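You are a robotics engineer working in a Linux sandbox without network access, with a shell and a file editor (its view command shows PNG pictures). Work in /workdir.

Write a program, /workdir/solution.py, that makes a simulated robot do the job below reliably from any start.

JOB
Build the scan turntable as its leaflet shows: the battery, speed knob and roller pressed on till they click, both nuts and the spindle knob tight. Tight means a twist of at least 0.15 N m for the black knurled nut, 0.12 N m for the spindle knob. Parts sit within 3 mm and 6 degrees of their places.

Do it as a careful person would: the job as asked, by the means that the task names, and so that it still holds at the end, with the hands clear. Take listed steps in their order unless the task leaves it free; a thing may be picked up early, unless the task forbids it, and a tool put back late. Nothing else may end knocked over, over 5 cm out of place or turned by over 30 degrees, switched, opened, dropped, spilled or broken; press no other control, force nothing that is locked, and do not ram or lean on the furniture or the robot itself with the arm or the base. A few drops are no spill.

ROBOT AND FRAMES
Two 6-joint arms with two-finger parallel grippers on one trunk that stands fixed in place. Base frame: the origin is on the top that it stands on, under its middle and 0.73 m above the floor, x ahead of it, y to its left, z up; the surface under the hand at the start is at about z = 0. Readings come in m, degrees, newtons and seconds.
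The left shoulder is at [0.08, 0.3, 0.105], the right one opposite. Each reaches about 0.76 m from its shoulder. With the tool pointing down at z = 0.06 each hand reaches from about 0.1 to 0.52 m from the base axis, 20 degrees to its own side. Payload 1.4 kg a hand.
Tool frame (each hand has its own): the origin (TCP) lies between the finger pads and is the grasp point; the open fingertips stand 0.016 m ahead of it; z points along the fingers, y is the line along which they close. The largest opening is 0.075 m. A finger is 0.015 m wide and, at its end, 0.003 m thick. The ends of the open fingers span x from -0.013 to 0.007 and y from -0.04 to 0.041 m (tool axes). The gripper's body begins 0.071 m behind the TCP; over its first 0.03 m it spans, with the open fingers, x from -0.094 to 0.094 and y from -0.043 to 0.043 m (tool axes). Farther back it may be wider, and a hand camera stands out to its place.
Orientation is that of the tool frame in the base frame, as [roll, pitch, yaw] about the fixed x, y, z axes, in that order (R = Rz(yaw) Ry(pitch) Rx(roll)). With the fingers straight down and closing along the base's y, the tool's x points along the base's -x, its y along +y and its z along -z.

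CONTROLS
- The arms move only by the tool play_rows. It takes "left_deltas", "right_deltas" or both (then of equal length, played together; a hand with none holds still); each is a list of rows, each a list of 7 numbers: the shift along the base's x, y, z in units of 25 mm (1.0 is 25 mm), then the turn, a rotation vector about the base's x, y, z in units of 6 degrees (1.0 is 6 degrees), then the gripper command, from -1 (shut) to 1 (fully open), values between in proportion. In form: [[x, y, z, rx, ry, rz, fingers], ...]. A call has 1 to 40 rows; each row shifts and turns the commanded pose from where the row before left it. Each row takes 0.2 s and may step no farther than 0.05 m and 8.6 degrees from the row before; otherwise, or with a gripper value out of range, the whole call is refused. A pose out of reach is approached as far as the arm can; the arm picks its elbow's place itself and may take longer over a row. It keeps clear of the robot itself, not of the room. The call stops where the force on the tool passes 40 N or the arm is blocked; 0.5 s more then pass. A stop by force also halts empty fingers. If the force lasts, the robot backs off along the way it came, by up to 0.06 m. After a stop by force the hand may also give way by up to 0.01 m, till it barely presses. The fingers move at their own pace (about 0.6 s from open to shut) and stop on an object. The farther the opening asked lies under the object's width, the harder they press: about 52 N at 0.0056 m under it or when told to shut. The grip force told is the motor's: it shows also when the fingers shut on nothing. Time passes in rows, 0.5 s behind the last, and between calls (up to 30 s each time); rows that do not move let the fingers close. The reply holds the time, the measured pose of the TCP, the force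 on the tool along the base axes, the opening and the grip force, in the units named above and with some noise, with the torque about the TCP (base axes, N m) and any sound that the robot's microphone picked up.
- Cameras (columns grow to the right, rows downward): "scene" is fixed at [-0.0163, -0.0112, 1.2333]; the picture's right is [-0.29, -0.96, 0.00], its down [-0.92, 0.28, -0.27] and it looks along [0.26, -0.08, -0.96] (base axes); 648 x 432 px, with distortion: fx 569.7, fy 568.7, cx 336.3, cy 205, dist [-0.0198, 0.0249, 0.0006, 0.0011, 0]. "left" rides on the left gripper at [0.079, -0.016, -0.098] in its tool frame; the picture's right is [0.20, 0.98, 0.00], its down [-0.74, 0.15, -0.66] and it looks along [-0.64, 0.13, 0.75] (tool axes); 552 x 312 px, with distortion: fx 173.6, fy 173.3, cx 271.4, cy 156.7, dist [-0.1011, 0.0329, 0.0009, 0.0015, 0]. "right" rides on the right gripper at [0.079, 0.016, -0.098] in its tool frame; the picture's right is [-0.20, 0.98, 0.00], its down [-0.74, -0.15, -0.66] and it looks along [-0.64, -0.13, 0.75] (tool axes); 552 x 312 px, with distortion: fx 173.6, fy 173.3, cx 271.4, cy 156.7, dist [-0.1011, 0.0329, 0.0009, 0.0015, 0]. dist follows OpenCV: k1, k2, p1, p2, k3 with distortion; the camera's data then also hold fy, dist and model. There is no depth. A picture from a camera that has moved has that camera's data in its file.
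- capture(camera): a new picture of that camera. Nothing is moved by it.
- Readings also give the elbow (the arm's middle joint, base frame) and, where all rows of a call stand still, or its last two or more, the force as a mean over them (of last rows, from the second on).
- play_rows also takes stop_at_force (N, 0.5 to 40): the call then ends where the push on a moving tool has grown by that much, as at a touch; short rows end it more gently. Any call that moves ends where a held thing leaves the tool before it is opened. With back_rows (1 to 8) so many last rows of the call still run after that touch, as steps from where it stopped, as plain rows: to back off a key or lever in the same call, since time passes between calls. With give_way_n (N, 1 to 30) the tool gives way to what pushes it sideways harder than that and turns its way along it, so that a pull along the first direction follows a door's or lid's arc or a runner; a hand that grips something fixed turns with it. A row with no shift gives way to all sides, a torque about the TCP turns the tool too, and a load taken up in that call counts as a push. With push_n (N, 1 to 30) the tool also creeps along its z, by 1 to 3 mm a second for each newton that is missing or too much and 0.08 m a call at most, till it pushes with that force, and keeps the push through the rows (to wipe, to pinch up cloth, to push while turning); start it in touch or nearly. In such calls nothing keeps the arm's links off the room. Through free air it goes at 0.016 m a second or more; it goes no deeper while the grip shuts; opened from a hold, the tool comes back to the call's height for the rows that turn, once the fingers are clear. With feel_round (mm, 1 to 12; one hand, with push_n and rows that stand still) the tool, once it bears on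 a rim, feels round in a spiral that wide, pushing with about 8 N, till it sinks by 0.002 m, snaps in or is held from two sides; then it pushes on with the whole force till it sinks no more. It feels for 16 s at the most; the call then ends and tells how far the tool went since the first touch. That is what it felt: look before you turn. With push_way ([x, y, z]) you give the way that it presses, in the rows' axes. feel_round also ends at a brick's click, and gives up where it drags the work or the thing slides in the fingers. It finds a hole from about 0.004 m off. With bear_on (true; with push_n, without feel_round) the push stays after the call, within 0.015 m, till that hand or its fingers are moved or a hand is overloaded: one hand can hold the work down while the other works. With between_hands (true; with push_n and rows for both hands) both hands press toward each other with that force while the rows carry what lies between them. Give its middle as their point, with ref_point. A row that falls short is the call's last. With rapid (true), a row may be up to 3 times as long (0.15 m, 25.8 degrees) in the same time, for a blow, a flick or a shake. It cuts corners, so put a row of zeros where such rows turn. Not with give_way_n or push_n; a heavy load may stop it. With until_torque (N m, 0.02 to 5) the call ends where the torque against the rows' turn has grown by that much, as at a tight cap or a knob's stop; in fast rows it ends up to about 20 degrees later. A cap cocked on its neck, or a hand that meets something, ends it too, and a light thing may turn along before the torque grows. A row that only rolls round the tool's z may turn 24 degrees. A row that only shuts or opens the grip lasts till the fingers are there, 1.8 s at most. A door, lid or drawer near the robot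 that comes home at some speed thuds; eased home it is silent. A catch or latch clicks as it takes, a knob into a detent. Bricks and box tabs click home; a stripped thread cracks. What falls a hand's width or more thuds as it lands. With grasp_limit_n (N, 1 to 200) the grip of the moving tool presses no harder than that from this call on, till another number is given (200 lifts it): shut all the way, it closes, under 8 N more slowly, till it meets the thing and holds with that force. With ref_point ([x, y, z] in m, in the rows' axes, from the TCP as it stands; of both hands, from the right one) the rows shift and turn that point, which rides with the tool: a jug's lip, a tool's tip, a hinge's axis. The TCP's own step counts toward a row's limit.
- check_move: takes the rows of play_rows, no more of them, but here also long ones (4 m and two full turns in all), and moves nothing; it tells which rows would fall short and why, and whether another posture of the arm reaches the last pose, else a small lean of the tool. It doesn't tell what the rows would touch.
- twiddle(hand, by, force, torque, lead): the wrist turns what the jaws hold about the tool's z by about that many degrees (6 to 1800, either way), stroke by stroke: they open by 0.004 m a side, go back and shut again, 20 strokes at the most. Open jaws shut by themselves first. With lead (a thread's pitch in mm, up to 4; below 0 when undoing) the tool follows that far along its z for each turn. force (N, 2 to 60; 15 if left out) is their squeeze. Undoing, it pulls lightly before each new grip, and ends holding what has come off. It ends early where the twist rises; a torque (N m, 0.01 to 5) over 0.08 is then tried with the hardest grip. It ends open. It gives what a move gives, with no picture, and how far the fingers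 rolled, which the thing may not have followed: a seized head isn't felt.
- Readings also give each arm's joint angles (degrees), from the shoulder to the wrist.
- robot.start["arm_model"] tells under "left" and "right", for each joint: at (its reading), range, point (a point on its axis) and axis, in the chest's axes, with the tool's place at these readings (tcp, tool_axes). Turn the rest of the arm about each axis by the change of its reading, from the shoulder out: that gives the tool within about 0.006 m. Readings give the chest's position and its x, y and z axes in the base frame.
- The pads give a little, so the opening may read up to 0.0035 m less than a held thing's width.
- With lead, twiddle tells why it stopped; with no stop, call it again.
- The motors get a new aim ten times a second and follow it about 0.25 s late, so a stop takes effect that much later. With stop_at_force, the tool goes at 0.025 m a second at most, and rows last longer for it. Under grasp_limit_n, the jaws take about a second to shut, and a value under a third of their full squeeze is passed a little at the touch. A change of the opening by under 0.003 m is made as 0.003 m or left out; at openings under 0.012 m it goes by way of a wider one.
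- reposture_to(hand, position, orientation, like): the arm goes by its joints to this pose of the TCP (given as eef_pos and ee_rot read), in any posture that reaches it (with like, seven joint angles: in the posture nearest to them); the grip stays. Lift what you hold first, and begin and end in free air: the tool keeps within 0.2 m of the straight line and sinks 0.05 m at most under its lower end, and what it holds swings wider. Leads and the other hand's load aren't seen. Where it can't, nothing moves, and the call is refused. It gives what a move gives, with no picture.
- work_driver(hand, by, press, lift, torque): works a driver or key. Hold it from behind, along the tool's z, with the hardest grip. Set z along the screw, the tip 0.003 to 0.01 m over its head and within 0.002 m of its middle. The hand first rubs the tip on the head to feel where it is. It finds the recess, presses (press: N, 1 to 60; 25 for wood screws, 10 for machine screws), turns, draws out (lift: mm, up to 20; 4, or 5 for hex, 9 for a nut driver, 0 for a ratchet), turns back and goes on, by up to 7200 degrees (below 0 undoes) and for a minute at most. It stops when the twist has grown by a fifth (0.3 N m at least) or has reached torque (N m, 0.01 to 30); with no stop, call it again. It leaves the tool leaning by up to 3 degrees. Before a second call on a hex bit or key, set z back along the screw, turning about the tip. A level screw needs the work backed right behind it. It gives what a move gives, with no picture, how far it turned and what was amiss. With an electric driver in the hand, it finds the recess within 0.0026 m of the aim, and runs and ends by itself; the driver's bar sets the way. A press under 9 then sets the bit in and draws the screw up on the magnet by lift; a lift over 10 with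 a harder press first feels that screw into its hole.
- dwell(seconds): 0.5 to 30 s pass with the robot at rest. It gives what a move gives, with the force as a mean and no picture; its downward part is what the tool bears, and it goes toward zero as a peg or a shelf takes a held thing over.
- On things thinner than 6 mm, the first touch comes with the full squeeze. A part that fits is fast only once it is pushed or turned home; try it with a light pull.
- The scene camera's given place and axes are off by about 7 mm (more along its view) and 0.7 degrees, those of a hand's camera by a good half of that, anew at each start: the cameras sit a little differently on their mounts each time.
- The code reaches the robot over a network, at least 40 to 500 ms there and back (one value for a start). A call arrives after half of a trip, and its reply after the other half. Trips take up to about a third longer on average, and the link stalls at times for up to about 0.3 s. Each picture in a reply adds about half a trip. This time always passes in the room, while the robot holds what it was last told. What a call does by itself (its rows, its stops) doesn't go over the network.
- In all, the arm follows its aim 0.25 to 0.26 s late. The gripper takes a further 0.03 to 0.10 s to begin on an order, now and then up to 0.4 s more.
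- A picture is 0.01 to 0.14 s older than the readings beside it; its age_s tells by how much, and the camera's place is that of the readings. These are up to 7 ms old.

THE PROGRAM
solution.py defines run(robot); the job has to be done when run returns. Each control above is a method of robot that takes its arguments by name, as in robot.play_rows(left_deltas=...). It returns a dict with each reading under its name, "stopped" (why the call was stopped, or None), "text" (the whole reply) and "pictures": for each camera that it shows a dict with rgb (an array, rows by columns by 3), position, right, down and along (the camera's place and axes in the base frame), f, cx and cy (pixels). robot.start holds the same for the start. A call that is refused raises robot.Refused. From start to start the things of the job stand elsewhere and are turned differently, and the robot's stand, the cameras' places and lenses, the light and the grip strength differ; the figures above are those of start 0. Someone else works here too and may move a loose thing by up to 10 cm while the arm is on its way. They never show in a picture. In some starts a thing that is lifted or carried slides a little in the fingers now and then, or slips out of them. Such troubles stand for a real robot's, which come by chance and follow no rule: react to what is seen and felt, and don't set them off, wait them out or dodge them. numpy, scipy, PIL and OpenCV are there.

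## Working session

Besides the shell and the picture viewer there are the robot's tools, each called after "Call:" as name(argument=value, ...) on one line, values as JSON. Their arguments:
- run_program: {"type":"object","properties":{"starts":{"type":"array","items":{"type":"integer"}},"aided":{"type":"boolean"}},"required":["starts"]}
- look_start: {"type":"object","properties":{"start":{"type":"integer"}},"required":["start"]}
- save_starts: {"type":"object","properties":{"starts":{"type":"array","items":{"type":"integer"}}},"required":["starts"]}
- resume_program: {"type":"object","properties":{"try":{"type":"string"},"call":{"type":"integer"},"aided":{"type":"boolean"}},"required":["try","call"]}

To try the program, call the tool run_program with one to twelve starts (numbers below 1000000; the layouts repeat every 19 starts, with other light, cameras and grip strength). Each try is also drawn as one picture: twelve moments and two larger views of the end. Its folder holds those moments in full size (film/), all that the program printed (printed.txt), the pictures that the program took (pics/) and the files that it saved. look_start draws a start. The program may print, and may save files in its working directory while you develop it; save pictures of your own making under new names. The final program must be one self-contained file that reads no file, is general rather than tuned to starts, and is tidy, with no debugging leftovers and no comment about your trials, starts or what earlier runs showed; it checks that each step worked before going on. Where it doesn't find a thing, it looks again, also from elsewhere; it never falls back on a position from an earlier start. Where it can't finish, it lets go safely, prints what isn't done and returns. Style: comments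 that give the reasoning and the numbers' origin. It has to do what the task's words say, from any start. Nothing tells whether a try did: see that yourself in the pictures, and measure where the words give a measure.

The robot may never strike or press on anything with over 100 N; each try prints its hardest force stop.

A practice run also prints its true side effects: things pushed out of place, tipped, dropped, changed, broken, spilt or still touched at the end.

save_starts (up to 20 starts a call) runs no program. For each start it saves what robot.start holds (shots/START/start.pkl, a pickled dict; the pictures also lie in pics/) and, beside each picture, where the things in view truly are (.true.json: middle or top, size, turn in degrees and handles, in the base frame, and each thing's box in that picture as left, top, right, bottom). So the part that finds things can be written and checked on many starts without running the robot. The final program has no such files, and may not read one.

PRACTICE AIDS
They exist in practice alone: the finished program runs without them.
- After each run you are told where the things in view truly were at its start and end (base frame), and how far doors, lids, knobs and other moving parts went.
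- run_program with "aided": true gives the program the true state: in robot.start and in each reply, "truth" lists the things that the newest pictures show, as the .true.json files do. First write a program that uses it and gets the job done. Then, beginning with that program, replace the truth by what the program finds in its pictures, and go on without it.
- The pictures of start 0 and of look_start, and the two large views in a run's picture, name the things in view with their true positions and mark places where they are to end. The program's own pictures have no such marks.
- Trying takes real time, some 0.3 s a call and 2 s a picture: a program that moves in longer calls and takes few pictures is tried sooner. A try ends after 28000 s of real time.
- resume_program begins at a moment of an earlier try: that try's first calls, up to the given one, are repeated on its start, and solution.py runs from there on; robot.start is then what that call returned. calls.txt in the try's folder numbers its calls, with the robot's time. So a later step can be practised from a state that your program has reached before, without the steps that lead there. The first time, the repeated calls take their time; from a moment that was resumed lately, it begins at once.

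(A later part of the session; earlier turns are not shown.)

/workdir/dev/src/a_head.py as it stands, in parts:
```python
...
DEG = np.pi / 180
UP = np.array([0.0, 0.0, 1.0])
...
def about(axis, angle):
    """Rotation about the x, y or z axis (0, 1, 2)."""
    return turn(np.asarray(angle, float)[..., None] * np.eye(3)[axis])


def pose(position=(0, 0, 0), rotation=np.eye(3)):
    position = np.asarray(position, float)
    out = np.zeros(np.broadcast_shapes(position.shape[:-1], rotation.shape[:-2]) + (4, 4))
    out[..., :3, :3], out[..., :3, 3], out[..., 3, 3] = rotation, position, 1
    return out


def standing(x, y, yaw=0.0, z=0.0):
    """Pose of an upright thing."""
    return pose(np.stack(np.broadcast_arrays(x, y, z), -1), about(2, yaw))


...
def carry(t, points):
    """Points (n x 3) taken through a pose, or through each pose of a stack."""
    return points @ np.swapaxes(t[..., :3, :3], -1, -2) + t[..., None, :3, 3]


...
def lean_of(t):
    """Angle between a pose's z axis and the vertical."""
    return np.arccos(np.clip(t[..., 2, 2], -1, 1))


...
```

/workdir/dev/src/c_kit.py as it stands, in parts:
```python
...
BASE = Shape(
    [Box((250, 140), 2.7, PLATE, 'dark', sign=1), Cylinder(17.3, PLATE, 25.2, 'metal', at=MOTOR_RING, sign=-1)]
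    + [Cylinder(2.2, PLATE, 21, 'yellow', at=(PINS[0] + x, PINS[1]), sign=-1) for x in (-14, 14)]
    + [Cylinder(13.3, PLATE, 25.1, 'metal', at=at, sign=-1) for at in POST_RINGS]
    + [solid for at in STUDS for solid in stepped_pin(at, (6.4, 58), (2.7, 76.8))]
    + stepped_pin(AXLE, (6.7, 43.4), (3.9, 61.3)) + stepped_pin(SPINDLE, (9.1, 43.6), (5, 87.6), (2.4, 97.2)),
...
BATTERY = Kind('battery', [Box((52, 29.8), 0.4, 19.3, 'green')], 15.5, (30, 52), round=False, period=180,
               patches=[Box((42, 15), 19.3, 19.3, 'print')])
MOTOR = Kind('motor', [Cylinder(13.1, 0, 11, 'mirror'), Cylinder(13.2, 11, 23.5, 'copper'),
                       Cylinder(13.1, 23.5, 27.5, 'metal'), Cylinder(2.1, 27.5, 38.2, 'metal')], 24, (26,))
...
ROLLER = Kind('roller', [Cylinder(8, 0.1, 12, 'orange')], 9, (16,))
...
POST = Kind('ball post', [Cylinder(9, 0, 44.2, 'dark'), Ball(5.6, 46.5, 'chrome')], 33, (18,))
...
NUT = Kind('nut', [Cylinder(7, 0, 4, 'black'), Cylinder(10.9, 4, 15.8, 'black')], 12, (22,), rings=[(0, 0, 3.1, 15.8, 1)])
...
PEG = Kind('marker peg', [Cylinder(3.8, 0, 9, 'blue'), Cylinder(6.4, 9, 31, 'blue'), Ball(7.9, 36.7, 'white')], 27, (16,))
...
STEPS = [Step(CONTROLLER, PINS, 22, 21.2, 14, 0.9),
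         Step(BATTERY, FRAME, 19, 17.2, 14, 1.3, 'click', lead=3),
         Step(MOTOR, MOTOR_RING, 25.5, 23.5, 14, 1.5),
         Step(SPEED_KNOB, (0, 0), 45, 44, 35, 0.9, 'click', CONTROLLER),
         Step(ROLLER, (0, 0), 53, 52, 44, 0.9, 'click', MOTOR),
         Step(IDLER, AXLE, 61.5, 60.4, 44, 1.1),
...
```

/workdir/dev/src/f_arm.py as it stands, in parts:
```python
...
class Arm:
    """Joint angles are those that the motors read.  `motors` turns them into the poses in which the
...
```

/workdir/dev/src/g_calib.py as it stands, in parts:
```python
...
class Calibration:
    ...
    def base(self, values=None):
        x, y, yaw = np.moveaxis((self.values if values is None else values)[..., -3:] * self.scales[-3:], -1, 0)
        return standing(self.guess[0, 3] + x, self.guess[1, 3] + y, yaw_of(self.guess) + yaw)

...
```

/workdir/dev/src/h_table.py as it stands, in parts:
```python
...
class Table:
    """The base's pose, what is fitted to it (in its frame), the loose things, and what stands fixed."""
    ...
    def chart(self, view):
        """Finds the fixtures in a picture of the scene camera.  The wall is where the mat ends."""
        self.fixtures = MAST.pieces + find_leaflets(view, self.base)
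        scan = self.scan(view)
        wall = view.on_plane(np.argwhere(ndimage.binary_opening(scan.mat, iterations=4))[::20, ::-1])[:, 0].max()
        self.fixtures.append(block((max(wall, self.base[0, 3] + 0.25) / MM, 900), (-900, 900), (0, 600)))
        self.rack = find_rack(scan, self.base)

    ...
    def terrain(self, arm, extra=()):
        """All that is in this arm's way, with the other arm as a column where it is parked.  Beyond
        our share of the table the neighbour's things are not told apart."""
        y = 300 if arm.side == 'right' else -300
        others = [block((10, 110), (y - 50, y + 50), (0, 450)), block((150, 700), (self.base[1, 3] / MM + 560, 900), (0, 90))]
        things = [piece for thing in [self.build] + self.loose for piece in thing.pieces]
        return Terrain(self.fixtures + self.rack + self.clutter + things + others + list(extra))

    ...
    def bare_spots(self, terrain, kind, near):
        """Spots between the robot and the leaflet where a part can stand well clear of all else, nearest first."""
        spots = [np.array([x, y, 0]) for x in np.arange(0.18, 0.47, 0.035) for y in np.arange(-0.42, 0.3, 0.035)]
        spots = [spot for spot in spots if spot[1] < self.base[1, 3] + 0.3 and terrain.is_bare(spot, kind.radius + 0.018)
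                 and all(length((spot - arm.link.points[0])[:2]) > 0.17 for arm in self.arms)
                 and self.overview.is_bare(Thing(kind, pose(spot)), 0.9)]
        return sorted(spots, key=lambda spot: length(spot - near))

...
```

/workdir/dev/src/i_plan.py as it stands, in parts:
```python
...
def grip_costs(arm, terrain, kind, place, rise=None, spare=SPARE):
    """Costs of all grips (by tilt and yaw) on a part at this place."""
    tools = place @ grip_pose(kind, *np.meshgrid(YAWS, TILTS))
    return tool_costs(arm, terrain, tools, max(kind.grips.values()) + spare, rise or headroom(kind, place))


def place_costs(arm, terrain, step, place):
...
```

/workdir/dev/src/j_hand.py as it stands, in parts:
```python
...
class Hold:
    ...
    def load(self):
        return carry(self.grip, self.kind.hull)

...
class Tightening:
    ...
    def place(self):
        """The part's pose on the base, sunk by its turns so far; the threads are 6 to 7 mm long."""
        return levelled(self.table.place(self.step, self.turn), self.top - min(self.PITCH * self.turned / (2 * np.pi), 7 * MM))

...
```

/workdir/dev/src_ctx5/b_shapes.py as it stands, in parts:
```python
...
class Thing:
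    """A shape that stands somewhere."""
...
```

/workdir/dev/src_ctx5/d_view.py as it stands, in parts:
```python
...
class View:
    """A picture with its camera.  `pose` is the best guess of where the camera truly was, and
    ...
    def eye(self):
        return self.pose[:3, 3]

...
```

View /workdir/v/a.png

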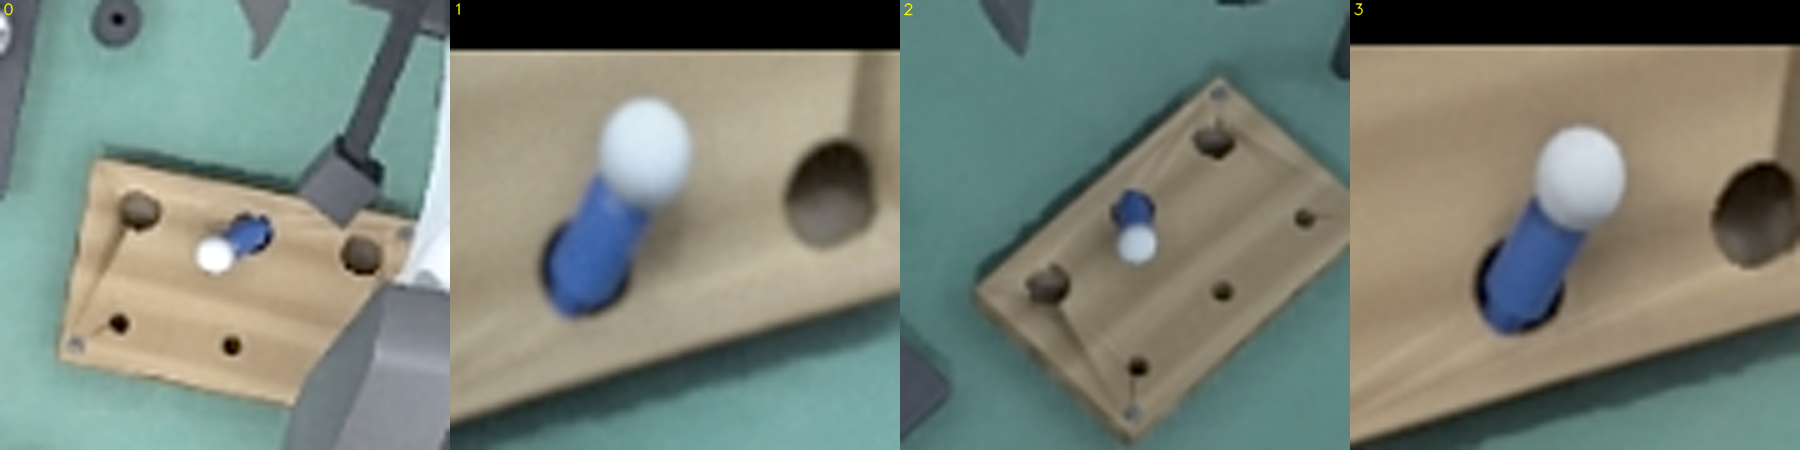

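```bash
cd /workdir/dev; cat > t78.py <<'EOF'
from lib import *
st=pickle.load(open('/workdir/shots/4/start.pkl','rb'))
class Rb:
    start=st
    def check_move(s,**k): return dict(text='')
arms=[Arm(Rb(),s) for s in('left','right')]
print(np.degrees(arms[0].link.low),np.degrees(arms[0].link.high))
table=Table(arms); table.base=standing(.407,-.045,-np.pi/2); v=View(st['pictures']['scene']); table.chart(v)
table.overview=type('O',(),dict(is_bare=lambda *a:True))()
TILTS=np.array([-54,-50,-46,-42,-30,-20,-10,0,6,12,18,24,30,36,42,46,50,54,58])
def lying(kind,yaw=0):
    R=about(1,np.arange(80,101)*DEG)@about(2,-yaw*DEG); H=carry(pose(rotation=R),kind.hull-kind.middle)[...,2].min(1); i=np.argmax(H)
    return pose(-H[i]*UP-R[i]@kind.middle,R[i])
for kind in (PEG,POST,MOTOR,NUT,ROLLER,BATTERY):
    k=[i for i,s in enumerate(STEPS) if s.kind is kind][0]; step=STEPS[k]
    table.fitted=[Thing(BASE,np.eye(4))]
    for s in STEPS[:k]: table.fitted.append(Thing(s.kind,table.place(s)))
    table.loose=[]; terr={a:table.terrain(a) for a in arms}; place=table.base@table.place(step)
    spots=table.bare_spots(terr[arms[0]],kind,place[:3,3]*[.7,.7,0])
    stand={a:np.min([grip_costs(a,terr[a],kind,pose(sp)).min(1) for sp in spots[::3]],0) for a in arms}
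    ends={a:place_costs(a,terr[a],step,place).min(1) for a in arms}
    print(kind.name,'lean %.0f'%np.degrees(lean_of(lying(kind))),'stand',stand[arms[1]][[0,1,2,3,-5,-4,-3,-2,-1]],'direct',np.minimum(*ends.values())[[0,1,2,3,-5,-4,-3,-2,-1]])
    for xy in [(.2,0),(.28,-.1),(.28,.15),(.4,.2),(.45,-.27),(.25,-.3),(.5,.25),(.4,-.42)]:
        o=''
        for h in range(0,360,20):
            P=standing(*xy,h*DEG)@lying(kind); table.loose=[Thing(kind,P)]; best=np.inf; bd=np.inf
            for a in arms:
                c=grip_costs(a,table.terrain(a) if h==0 and 0 else terr[a],kind,P)[:,[0,12]].min(1); best=min(best,(c+stand[a]).min()); bd=min(bd,(c+ends[a]).min())
            o+=('#' if bd<np.inf else 's') if best<np.inf else 'd' if bd<np.inf else '.'
        print('   ',xy,o)
EOF
time python t78.py
```

```text
[-148.  -88.    2.  -88.    2. -118.] [173. 118. 175.  88. 178. 118.]
marker peg lean 87 stand [0.91 0.3  0.09 0.32 0.42 0.84 1.41 2.56 4.85] direct [1.02 0.48 0.45 1.11 0.63 0.99 1.49 2.61 4.1 ]
    (0.2, 0) ####...##.##...###
    (0.28, -0.1) .....######...#...
    (0.28, 0.15) .#####...######...
    (0.4, 0.2) ...###.....#......
    (0.45, -0.27) ............###...
    (0.25, -0.3) .....###...###....
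    (0.5, 0.25) .....##.....##....
    (0.4, -0.42) ...###.....###....
ball post lean 90 stand [0.9  0.29 0.1  0.34 0.42 0.84 1.4  2.54 4.32] direct [1.01 0.56 0.38 0.84 0.88 1.11 1.62 2.7  4.2 ]
    (0.2, 0) .###...##.##...###
    (0.28, -0.1) ......#####...#...
    (0.28, 0.15) .#####...#####....
    (0.4, 0.2) ...###.....#......
    (0.45, -0.27) ............###...
    (0.25, -0.3) .....###...###....
    (0.5, 0.25) .....##.....##....
    (0.4, -0.42) ...##......###....
motor lean 90 stand [0.93 0.3  0.09 0.31 0.43 0.85 1.42 2.57 5.41] direct [1.77 1.52 1.49 1.88 1.05 1.45 1.95 3.09 4.44]
    (0.2, 0) .###...ss.##...##s
    (0.28, -0.1) ......#####...ss..
    (0.28, 0.15) .#####...#####....
    (0.4, 0.2) ...###.....#......
    (0.45, -0.27) ............s#s...
    (0.25, -0.3) ......##...##.....
    (0.5, 0.25) .....##.....##....
    (0.4, -0.42) ...sss.....##s....
nut lean 90 stand [1.37 0.57 0.27 0.42 0.67 1.12 1.72 3.    inf] direct [ inf  inf  inf  inf 1.5  1.95 2.51 3.7  5.31]
    (0.2, 0) .dd#...dd.dd...#dd
    (0.28, -0.1) ......#####...dd..
    (0.28, 0.15) .d####...#####....
    (0.4, 0.2) ...d##.....#......
    (0.45, -0.27) ............d##...
    (0.25, -0.3) .....d##...##d....
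    (0.5, 0.25) .....d#.....##....
    (0.4, -0.42) ...ddd.....###....
roller lean 90 stand [1.84 0.91 0.53 0.62 1.01 1.5  2.14 3.52  inf] direct [1.56 1.   1.06 1.69 0.83 1.23 1.82 2.92 4.43]
    (0.2, 0) .ddd...dd.dd...ddd
    (0.28, -0.1) .....dddddd...dd..
    (0.28, 0.15) .ddddd...ddddd....
    (0.4, 0.2) ...ddd.....d......
    (0.45, -0.27) ............ddd...
    (0.25, -0.3) .....ddd...ddd....
    (0.5, 0.25) .....dd.....dd....
    (0.4, -0.42) ...dd......ddd....
battery lean 90 stand [1.11 0.4  0.15 0.33 0.51 0.95 1.54 2.75  inf] direct [1.15 0.49 0.39 0.85 0.54 0.98 1.54 2.72 4.64]
    (0.2, 0) .###....#.#....###
    (0.28, -0.1) ......d####...##d.
    (0.28, 0.15) ..d###...####d....
    (0.4, 0.2) ....##.....#dd....
    (0.45, -0.27) .....dd.....##d...
    (0.25, -0.3) ...d####...####d..
    (0.5, 0.25) .....d#.....#d....
    (0.4, -0.42) ....##.....##d....
real	0m10.518s
user	0m9.441s
sys	0m0.563s
```

```bash
cd /workdir/dev; wc -l src/*; ls ../runs | tail -20
```

```text
   128 src/a_head.py
   174 src/b_shapes.py
    97 src/c_kit.py
   169 src/d_view.py
   168 src/e_kin.py
   142 src/e_scan.py
   289 src/f_arm.py
    79 src/g_calib.py
   210 src/h_table.py
   123 src/i_plan.py
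   302 src/j_hand.py
   340 src/k_job.py
  2221 total
026_start7
027_start0
027_start12
027_start5
027_start8
028_start8
029_start8
030_start8
031_start20
031_start22
031_start23
031_start25
031_start28
031_start29
031_start30
031_start32
031_start34
031_start35
031_start36
031_start37
```

```bash
cd /workdir/dev; cat src/a_head.py src/b_shapes.py src/c_kit.py
```

```text
"""Builds the scan turntable as its leaflet shows."""

import copy
import itertools

import cv2
import numpy as np
from scipy import ndimage
from scipy.optimize import least_squares
from scipy.spatial.transform import Rotation

MM = 0.001
DEG = np.pi / 180
UP = np.array([0.0, 0.0, 1.0])
RANDOM = np.random.default_rng(0)


class Setback(Exception):
    """Something did not go as planned; the step has to be taken up anew."""


# ---------------------------------------------------------------------------
# Poses: 4 x 4 matrices; all helpers also take stacks of them.
# ---------------------------------------------------------------------------

def turn(vector):
    """Rotation matrix of a rotation vector."""
    vector = np.asarray(vector, float)
    flat = Rotation.from_rotvec(vector.reshape(-1, 3)).as_matrix()
    return flat.reshape(vector.shape[:-1] + (3, 3))


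def turn_vector(matrix):
    """Rotation vector of a rotation matrix."""
    flat = Rotation.from_matrix(matrix.reshape(-1, 3, 3)).as_rotvec()
    return flat.reshape(matrix.shape[:-1])


def about(axis, angle):
    """Rotation about the x, y or z axis (0, 1, 2)."""
    return turn(np.asarray(angle, float)[..., None] * np.eye(3)[axis])


def pose(position=(0, 0, 0), rotation=np.eye(3)):
    position = np.asarray(position, float)
    out = np.zeros(np.broadcast_shapes(position.shape[:-1], rotation.shape[:-2]) + (4, 4))
    out[..., :3, :3], out[..., :3, 3], out[..., 3, 3] = rotation, position, 1
    return out


def standing(x, y, yaw=0.0, z=0.0):
    """Pose of an upright thing."""
    return pose(np.stack(np.broadcast_arrays(x, y, z), -1), about(2, yaw))


def inverse(t):
    back = np.swapaxes(t[..., :3, :3], -1, -2)
    return pose(-(back @ t[..., :3, 3:])[..., 0], back)


def carry(t, points):
    """Points (n x 3) taken through a pose, or through each pose of a stack."""
    return points @ np.swapaxes(t[..., :3, :3], -1, -2) + t[..., None, :3, 3]


def shifted(t, shift):
    return pose(t[..., :3, 3] + shift, t[..., :3, :3])


def raised(t, height):
    return shifted(t, np.asarray(height)[..., None] * UP)


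def nudged(t, step):
    """The pose shifted by step[:3] and turned about its own origin by step[3:]."""
    return pose(t[..., :3, 3] + step[..., :3], turn(step[..., 3:]) @ t[..., :3, :3])


def gap(a, b):
    """The step that nudges pose b into pose a."""
    spin = turn_vector(a[..., :3, :3] @ np.swapaxes(b[..., :3, :3], -1, -2))
    return np.concatenate([a[..., :3, 3] - b[..., :3, 3], spin], -1)


def yaw_of(t):
    return np.arctan2(t[..., 1, 0], t[..., 0, 0])


def levelled(t, z=0.0):
    """The upright pose at this height that is nearest to a pose."""
    return standing(*t[:2, 3], yaw_of(t), z)


def lean_of(t):
    """Angle between a pose's z axis and the vertical."""
    return np.arccos(np.clip(t[..., 2, 2], -1, 1))


def wrapped(angle, period=2 * np.pi):
    return (angle + period / 2) % period - period / 2


def length(v):
    return np.linalg.norm(v, axis=-1)


def unit(v):
    return v / (length(v)[..., None] + 1e-12)


def lever(arm):
    """Matrix that turns a step about one point into the same step about a point `arm` from it."""
    out = np.eye(6)
    out[:3, 3:] = np.cross(np.eye(3), arm).T
    return out


def spread(shift, spin, axes=np.eye(3), arm=np.zeros(3)):
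    """Covariance of a step, from the standard deviations of a shift along and a turn about these
    axes; the step is taken about a point `arm` from the middle of that turn."""
    root = lever(arm) @ np.kron(np.eye(2), axes) * np.r_[np.broadcast_to(shift, 3), np.broadcast_to(spin, 3)]
    return root @ root.T


def from_line(points, start, end):
    """Distances of points from the straight piece between two others."""
    off, run = points - start[..., None, :], (end - start)[..., None, :]
    return length(off - np.clip((off * run).sum(-1) / ((run * run).sum(-1) + 1e-12), 0, 1)[..., None] * run)


# ---------------------------------------------------------------------------
# Shapes.  A thing's frame has its origin in the middle of its foot, z up.
# Solids are given in mm.  An edge's sign tells which side of it is brighter
# (+1 outside, -1 inside, 0 either).
# ---------------------------------------------------------------------------

def circle_edge(x, y, radius, z, sign, pitch):
    angle = np.linspace(0, 2 * np.pi, max(8, 4 * round(np.pi / 2 * radius / pitch)), endpoint=False)
    c, s, zero = np.cos(angle), np.sin(angle), 0 * angle
    return np.c_[x + radius * c, y + radius * s, zero + z, -s, c, zero, zero + sign]


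def line_edge(start, end, sign, pitch):
    """Rows of point, direction and sign along a straight edge."""
    start, run = np.array(start), np.subtract(end, start)
    count = max(1, round(length(run) / pitch))
    share = (np.arange(count)[:, None] + 0.5) / count
    return np.c_[start + share * run, np.tile(np.r_[unit(run), sign], (count, 1))]


def slab_span(start, run, low, high):
    """Where along rays they enter and leave the space between two parallel planes."""
    a, b = (low - start) / run, (high - start) / run
    return np.minimum(a, b), np.maximum(a, b)


SKIN = 0.4 * MM  # Solids are shrunk by this for sight lines, so that they don't hide their own edges.


class Cylinder:
    def __init__(self, radius, low, high, colour, at=(0, 0), sign=0):
        self.radius, self.low, self.high = radius * MM, low * MM, high * MM
        self.at, self.colour, self.sign = np.array(at) * MM, colour, sign

    def hides(self, points, run):
        enter, leave = slab_span(points[:, 2], run[:, 2], self.low + SKIN, self.high - SKIN)
        enter, leave = np.maximum(enter, 0), np.minimum(leave, 1)
        off, flat = points[:, :2] - self.at, run[:, :2]
        nearest = np.clip(-(off * flat).sum(1) / (flat * flat).sum(1), enter, leave)
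        return (enter < leave) & (length(off + nearest[:, None] * flat) < self.radius - SKIN)

    def edges(self, eye, pitch):
        out = [circle_edge(*self.at, self.radius, self.high, self.sign, pitch),
               circle_edge(*self.at, self.radius, self.low, 0, pitch)]
        way = eye[:2] - self.at
        half = np.arccos(min(1, self.radius / length(way)))
        for angle in np.arctan2(way[1], way[0]) + np.array([-half, half]):
            foot = self.at + self.radius * np.array([np.cos(angle), np.sin(angle)])
            out.append(line_edge([*foot, self.low], [*foot, self.high], 0, pitch))
        return out

    def surface(self, pitch):
        levels = np.linspace(self.low, self.high, 2 + int((self.high - self.low) / (3 * pitch)))
        return np.vstack([circle_edge(*self.at, self.radius, z, 0, pitch)[:, :3] for z in levels])


class Box:
    def __init__(self, size, low, high, colour, sign=0):
        self.low_corner, self.high_corner = np.r_[-np.array(size) / 2, low] * MM, np.r_[np.array(size) / 2, high] * MM
        self.colour, self.sign = colour, sign

    def hides(self, points, run):
        enter, leave = slab_span(points, run, self.low_corner + SKIN, self.high_corner - SKIN)
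        return np.maximum(enter.max(1), 0) < np.minimum(leave.min(1), 1)

    def edges(self, eye, pitch):
        """With a sign, only the outline is given: between its own faces the contrast is poor."""
        (x0, y0, z0), (x1, y1, z1) = self.low_corner, self.high_corner
        corners = np.array([[x0, y0], [x1, y0], [x1, y1], [x0, y1]])
        out = []
        for a, b in zip(corners, np.roll(corners, -1, 0)):
            facing = (eye[:2] - a) @ [b[1] - a[1], a[0] - b[0]] > 0
            if facing:
                out.append(line_edge([*a, z0], [*b, z0], self.sign, pitch))
            if not (facing and self.sign):
                out.append(line_edge([*a, z1], [*b, z1], self.sign, pitch))
            out.append(line_edge([*a, z0], [*a, z1], 0, pitch))
        return out

    def surface(self, pitch):
        axes = [np.linspace(a, b, 2 + int((b - a) / (2 * pitch))) for a, b in zip(self.low_corner, self.high_corner)]
        grid = np.stack(np.meshgrid(*axes, indexing='ij'), -1)
        return np.vstack([side.reshape(-1, 3) for side in (grid[0], grid[-1], grid[:, 0], grid[:, -1])])


class Ball:
    def __init__(self, radius, z, colour):
        self.radius, self.middle, self.colour = radius * MM, z * MM * UP, colour

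    def hides(self, points, run):
        off = points - self.middle
        nearest = np.clip(-(off * run).sum(1) / (run * run).sum(1), 0, 1)
        return length(off + nearest[:, None] * run) < self.radius - SKIN

    def edges(self, eye, pitch):
        way = unit(eye - self.middle)
        across = unit(np.cross(UP + 1e-6, way))
        axes = np.array([across, np.cross(way, across), way])
        rim = circle_edge(0, 0, self.radius, 0, 0, pitch)
        return [np.c_[rim[:, :3] @ axes + self.middle, rim[:, 3:6] @ axes, rim[:, 6]]]

    def surface(self, pitch):
        angles = np.arange(pitch / 2, np.pi * self.radius, pitch) / self.radius
        return np.vstack([circle_edge(0, 0, self.radius * np.sin(a), self.radius * np.cos(a), 0, pitch)[:, :3]
                          for a in angles]) + self.middle


class Shape:
    """Solids, and the edges of holes and rims on their tops: rings (x, y, radius, z, sign) and
    frames (x, y, length, width, z, sign).  `patches` are flat solids that only lend their colour."""

    def __init__(self, solids, rings=(), frames=(), patches=(), pitch=1.5):
        self.solids, self.pitch = solids, pitch * MM
        holes = [Cylinder(radius, z, z, 'hole', (x, y)) for x, y, radius, z, sign in rings if sign > 0]
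        self.patches = [(patch.surface(4 * MM), patch.colour) for patch in [*patches, *holes]]
        self.marks = [circle_edge(*np.multiply(ring[:4], MM), ring[4], self.pitch) for ring in rings]
        for x, y, a, b, z, sign in frames:
            corners = (np.array([[-a, -b, 0], [a, -b, 0], [a, b, 0], [-a, b, 0]]) / 2 + [x, y, z]) * MM
            self.marks += [line_edge(p, q, sign, self.pitch) for p, q in zip(corners, np.roll(corners, -1, 0))]
        self.pieces = [solid.surface(4 * MM) for solid in solids]  # Points on each solid's sides.
        self.hull = np.vstack(self.pieces)
        self.height = self.hull[:, 2].max()
        self.radius = length(self.hull[:, :2]).max()
        self.middle = UP * self.height / 2

    def hides(self, points, eye):
        run = eye - points
        run = np.where(np.abs(run) < 1e-9, 1e-9, run)
        return np.any([solid.hides(points, run) for solid in self.solids], 0)

    def edges(self, eye):
        """The edge points that can be seen from `eye`.  A side that mirrors its surroundings shows none."""
        plain = [solid for solid in self.solids if solid.colour != 'mirror']
        rows = np.vstack(self.marks + [edge for solid in plain for edge in solid.edges(eye, self.pitch)])
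        return rows[~self.hides(rows[:, :3], eye)]


class Thing:
    """A shape that stands somewhere."""

    def __init__(self, shape, place):
        self.shape, self.pose = shape, place

    @property
    def pieces(self):
        return [carry(self.pose, piece) for piece in self.shape.pieces]

    def hides(self, points, eye):
        back = inverse(self.pose)
        return self.shape.hides(carry(back, points), carry(back, eye[None])[0])

    def edges(self, eye):
        rows = self.shape.edges(carry(inverse(self.pose), eye[None])[0])
        return np.c_[carry(self.pose, rows[:, :3]), rows[:, 3:6] @ self.pose[:3, :3].T, rows[:, 6]]


class Assembly:
    """Several things that are seen as one shape."""

    def __init__(self, things):
        self.things = list(things)

    @property
    def pieces(self):
        return [piece for thing in self.things for piece in thing.pieces]

    def hides(self, points, eye):
        return np.any([thing.hides(points, eye) for thing in self.things], 0)

    def edges(self, eye):
        rows = np.vstack([thing.edges(eye) for thing in self.things])
        return rows[~self.hides(rows[:, :3], eye)]


# ---------------------------------------------------------------------------
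# The kit.  Sizes were measured by fitting these shapes to close pictures from all sides.
# ---------------------------------------------------------------------------

def thirds(radius, middle=0.0):
    return [(middle + radius * np.cos(a), radius * np.sin(a)) for a in np.radians([0, 120, 240])]


# Places on the base plate, whose x runs from the battery's end to the turntable's (mm).
FRAME, PINS, MOTOR_RING, AXLE, SPINDLE = (-88.6, 38), (-88.8, -34.5), (-29.6, 0), (1.2, 0), (52, 0)
STUDS = [(-29.6, -43.1), (-29.6, 43.1)]
POST_RINGS = thirds(48.2, SPINDLE[0])
PLATE = 13.5


def stepped_pin(at, *steps):
    """A pin on the plate, from the radius and the top of each of its steps."""
    lows = [PLATE] + [top for _, top in steps]
    return [Cylinder(radius, low, top, 'metal', at=at) for (radius, top), low in zip(steps, lows)]


BASE = Shape(
    [Box((250, 140), 2.7, PLATE, 'dark', sign=1), Cylinder(17.3, PLATE, 25.2, 'metal', at=MOTOR_RING, sign=-1)]
    + [Cylinder(2.2, PLATE, 21, 'yellow', at=(PINS[0] + x, PINS[1]), sign=-1) for x in (-14, 14)]
    + [Cylinder(13.3, PLATE, 25.1, 'metal', at=at, sign=-1) for at in POST_RINGS]
    + [solid for at in STUDS for solid in stepped_pin(at, (6.4, 58), (2.7, 76.8))]
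    + stepped_pin(AXLE, (6.7, 43.4), (3.9, 61.3)) + stepped_pin(SPINDLE, (9.1, 43.6), (5, 87.6), (2.4, 97.2)),
    rings=[(*MOTOR_RING, 14.1, 25.2, 1)] + [(*at, 9.3, 25.1, 1) for at in POST_RINGS],
    frames=[(*FRAME, 61.2, 39.5, 18.7, -1), (*FRAME, 53.4, 31.9, 18.7, 1)], pitch=3)


class Kind(Shape):
    """A kind of part.  It is gripped `level` above its foot, across one of its `widths` (along
    its y and, if there are two, along its x), or anyhow if the grip is `round`.  Turned by
    `period` degrees it is the same."""

    def __init__(self, name, solids, level, widths, round=True, period=15, **marks):
        super().__init__(solids, **marks)
        self.name, self.level, self.period = name, level * MM, period
        self.grips = {yaw: widths[0] * MM for yaw in range(0, 360, 15)} if round else {
            yaw + half: width * MM for yaw, width in zip((0, 90), widths) for half in (0, 180) if width}
        # The turns in which it is looked for; a long thing takes finer ones.
        self.upright = standing(0, 0, np.arange(0, period, 15 if self.radius > 0.04 else 30) * DEG)


CONTROLLER = Kind('speed controller', [Box((45.7, 35.6), 0.6, 17.5, 'blue'), Cylinder(5.7, 17.5, 20.4, 'metal'),
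                                       Cylinder(2.8, 20.4, 30.3, 'metal')], 12.5, (36, 46), round=False, period=180)
BATTERY = Kind('battery', [Box((52, 29.8), 0.4, 19.3, 'green')], 15.5, (30, 52), round=False, period=180,
               patches=[Box((42, 15), 19.3, 19.3, 'print')])
MOTOR = Kind('motor', [Cylinder(13.1, 0, 11, 'mirror'), Cylinder(13.2, 11, 23.5, 'copper'),
                       Cylinder(13.1, 23.5, 27.5, 'metal'), Cylinder(2.1, 27.5, 38.2, 'metal')], 24, (26,))
SPEED_KNOB = Kind('speed knob', [Cylinder(9.8, 0.5, 14.5, 'white')], 9, (20,))
ROLLER = Kind('roller', [Cylinder(8, 0.1, 12, 'orange')], 9, (16,))
IDLER = Kind('idler', [Cylinder(22.2, 0.8, 11.8, 'black')], 9, (44,),
             rings=[(0, 0, 17.3, 11.8, -1), (0, 0, 5, 11.8, 1)], patches=[Cylinder(17.3, 11.8, 11.8, 'yellow')])
DRUM = Kind('drum', [Cylinder(28.2, 1, 12.1, 'white'), Cylinder(16.1, 12.1, 22.1, 'white')], 20.5, (32,),
            rings=[(0, 0, 5.6, 22.1, 1)])
POST = Kind('ball post', [Cylinder(9, 0, 44.2, 'dark'), Ball(5.6, 46.5, 'chrome')], 33, (18,))
BRIDGE = Kind('bridge', [Box((25.8, 110.3), 0, 10.1, 'red')], 8.5, (0, 26), round=False, period=180,
              rings=[(0, y, 4.1, 10.1, 1) for _, y in STUDS])
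NUT = Kind('nut', [Cylinder(7, 0, 4, 'black'), Cylinder(10.9, 4, 15.8, 'black')], 12, (22,), rings=[(0, 0, 3.1, 15.8, 1)])
BOSSES = thirds(48)
PLATTER = Kind('platter', [Cylinder(64, 0.5, 6, 'grey'), Cylinder(15, 6, 22, 'grey')]
               + [Cylinder(7.8, 6, 15.3, 'grey', at=at) for at in BOSSES], 17.5, (30,), period=120,
               rings=[(0, 0, 5.6, 22, 1)] + [(*at, 4.3, 15.3, 1) for at in BOSSES])
SPINDLE_KNOB = Kind('spindle knob', [Cylinder(16.7, 0.5, 14, 'mirror'), Cylinder(16.5, 14, 15, 'metal')], 9, (33,))
PEG = Kind('marker peg', [Cylinder(3.8, 0, 9, 'blue'), Cylinder(6.4, 9, 31, 'blue'), Ball(7.9, 36.7, 'white')], 27, (16,))


class Step:
    """A part and its place, `at` (mm) on the base or on the part that is its `host`.  Heights are
    of the part's foot above the table: it meets nothing above `top`, is reckoned at `rim` when it
    bears on the pin or the hole's mouth, goes in from up to `play` off, and ends at `seat`.  Some
    go in by only a short `lead` before they have to be pressed or screwed."""

    def __init__(self, kind, at, top, rim, seat, play, finish=None, host=None, lead=0):
        self.kind, self.at, self.finish, self.host = kind, np.array(at) * MM, finish, host
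        self.top, self.rim, self.seat, self.play, self.lead = np.array([top, rim, seat, play, lead]) * MM


# The leaflet's steps, in its order.
STEPS = [Step(CONTROLLER, PINS, 22, 21.2, 14, 0.9),
         Step(BATTERY, FRAME, 19, 17.2, 14, 1.3, 'click', lead=3),
         Step(MOTOR, MOTOR_RING, 25.5, 23.5, 14, 1.5),
         Step(SPEED_KNOB, (0, 0), 45, 44, 35, 0.9, 'click', CONTROLLER),
         Step(ROLLER, (0, 0), 53, 52, 44, 0.9, 'click', MOTOR),
         Step(IDLER, AXLE, 61.5, 60.4, 44, 1.1),
         Step(DRUM, SPINDLE, 97, 87, 44, 1.3),
         *[Step(POST, at, 25.5, 23.9, 14, 1.2) for at in POST_RINGS],
         Step(BRIDGE, MOTOR_RING, 77, 75.8, 58, 1.5),
         *[Step(NUT, at, 77, 76.3, 68, 1.5, 'screw', lead=2.8) for at in STUDS],
         Step(PLATTER, SPINDLE, 97, 87, 66, 1.3),
         Step(SPINDLE_KNOB, SPINDLE, 97, 96.7, 89.5, 1.5, 'screw', lead=2),
         *[Step(PEG, at, 81.5, 79.6, 72, 1.0, host=PLATTER) for at in BOSSES]]
KINDS = list(dict.fromkeys(step.kind for step in STEPS))
```

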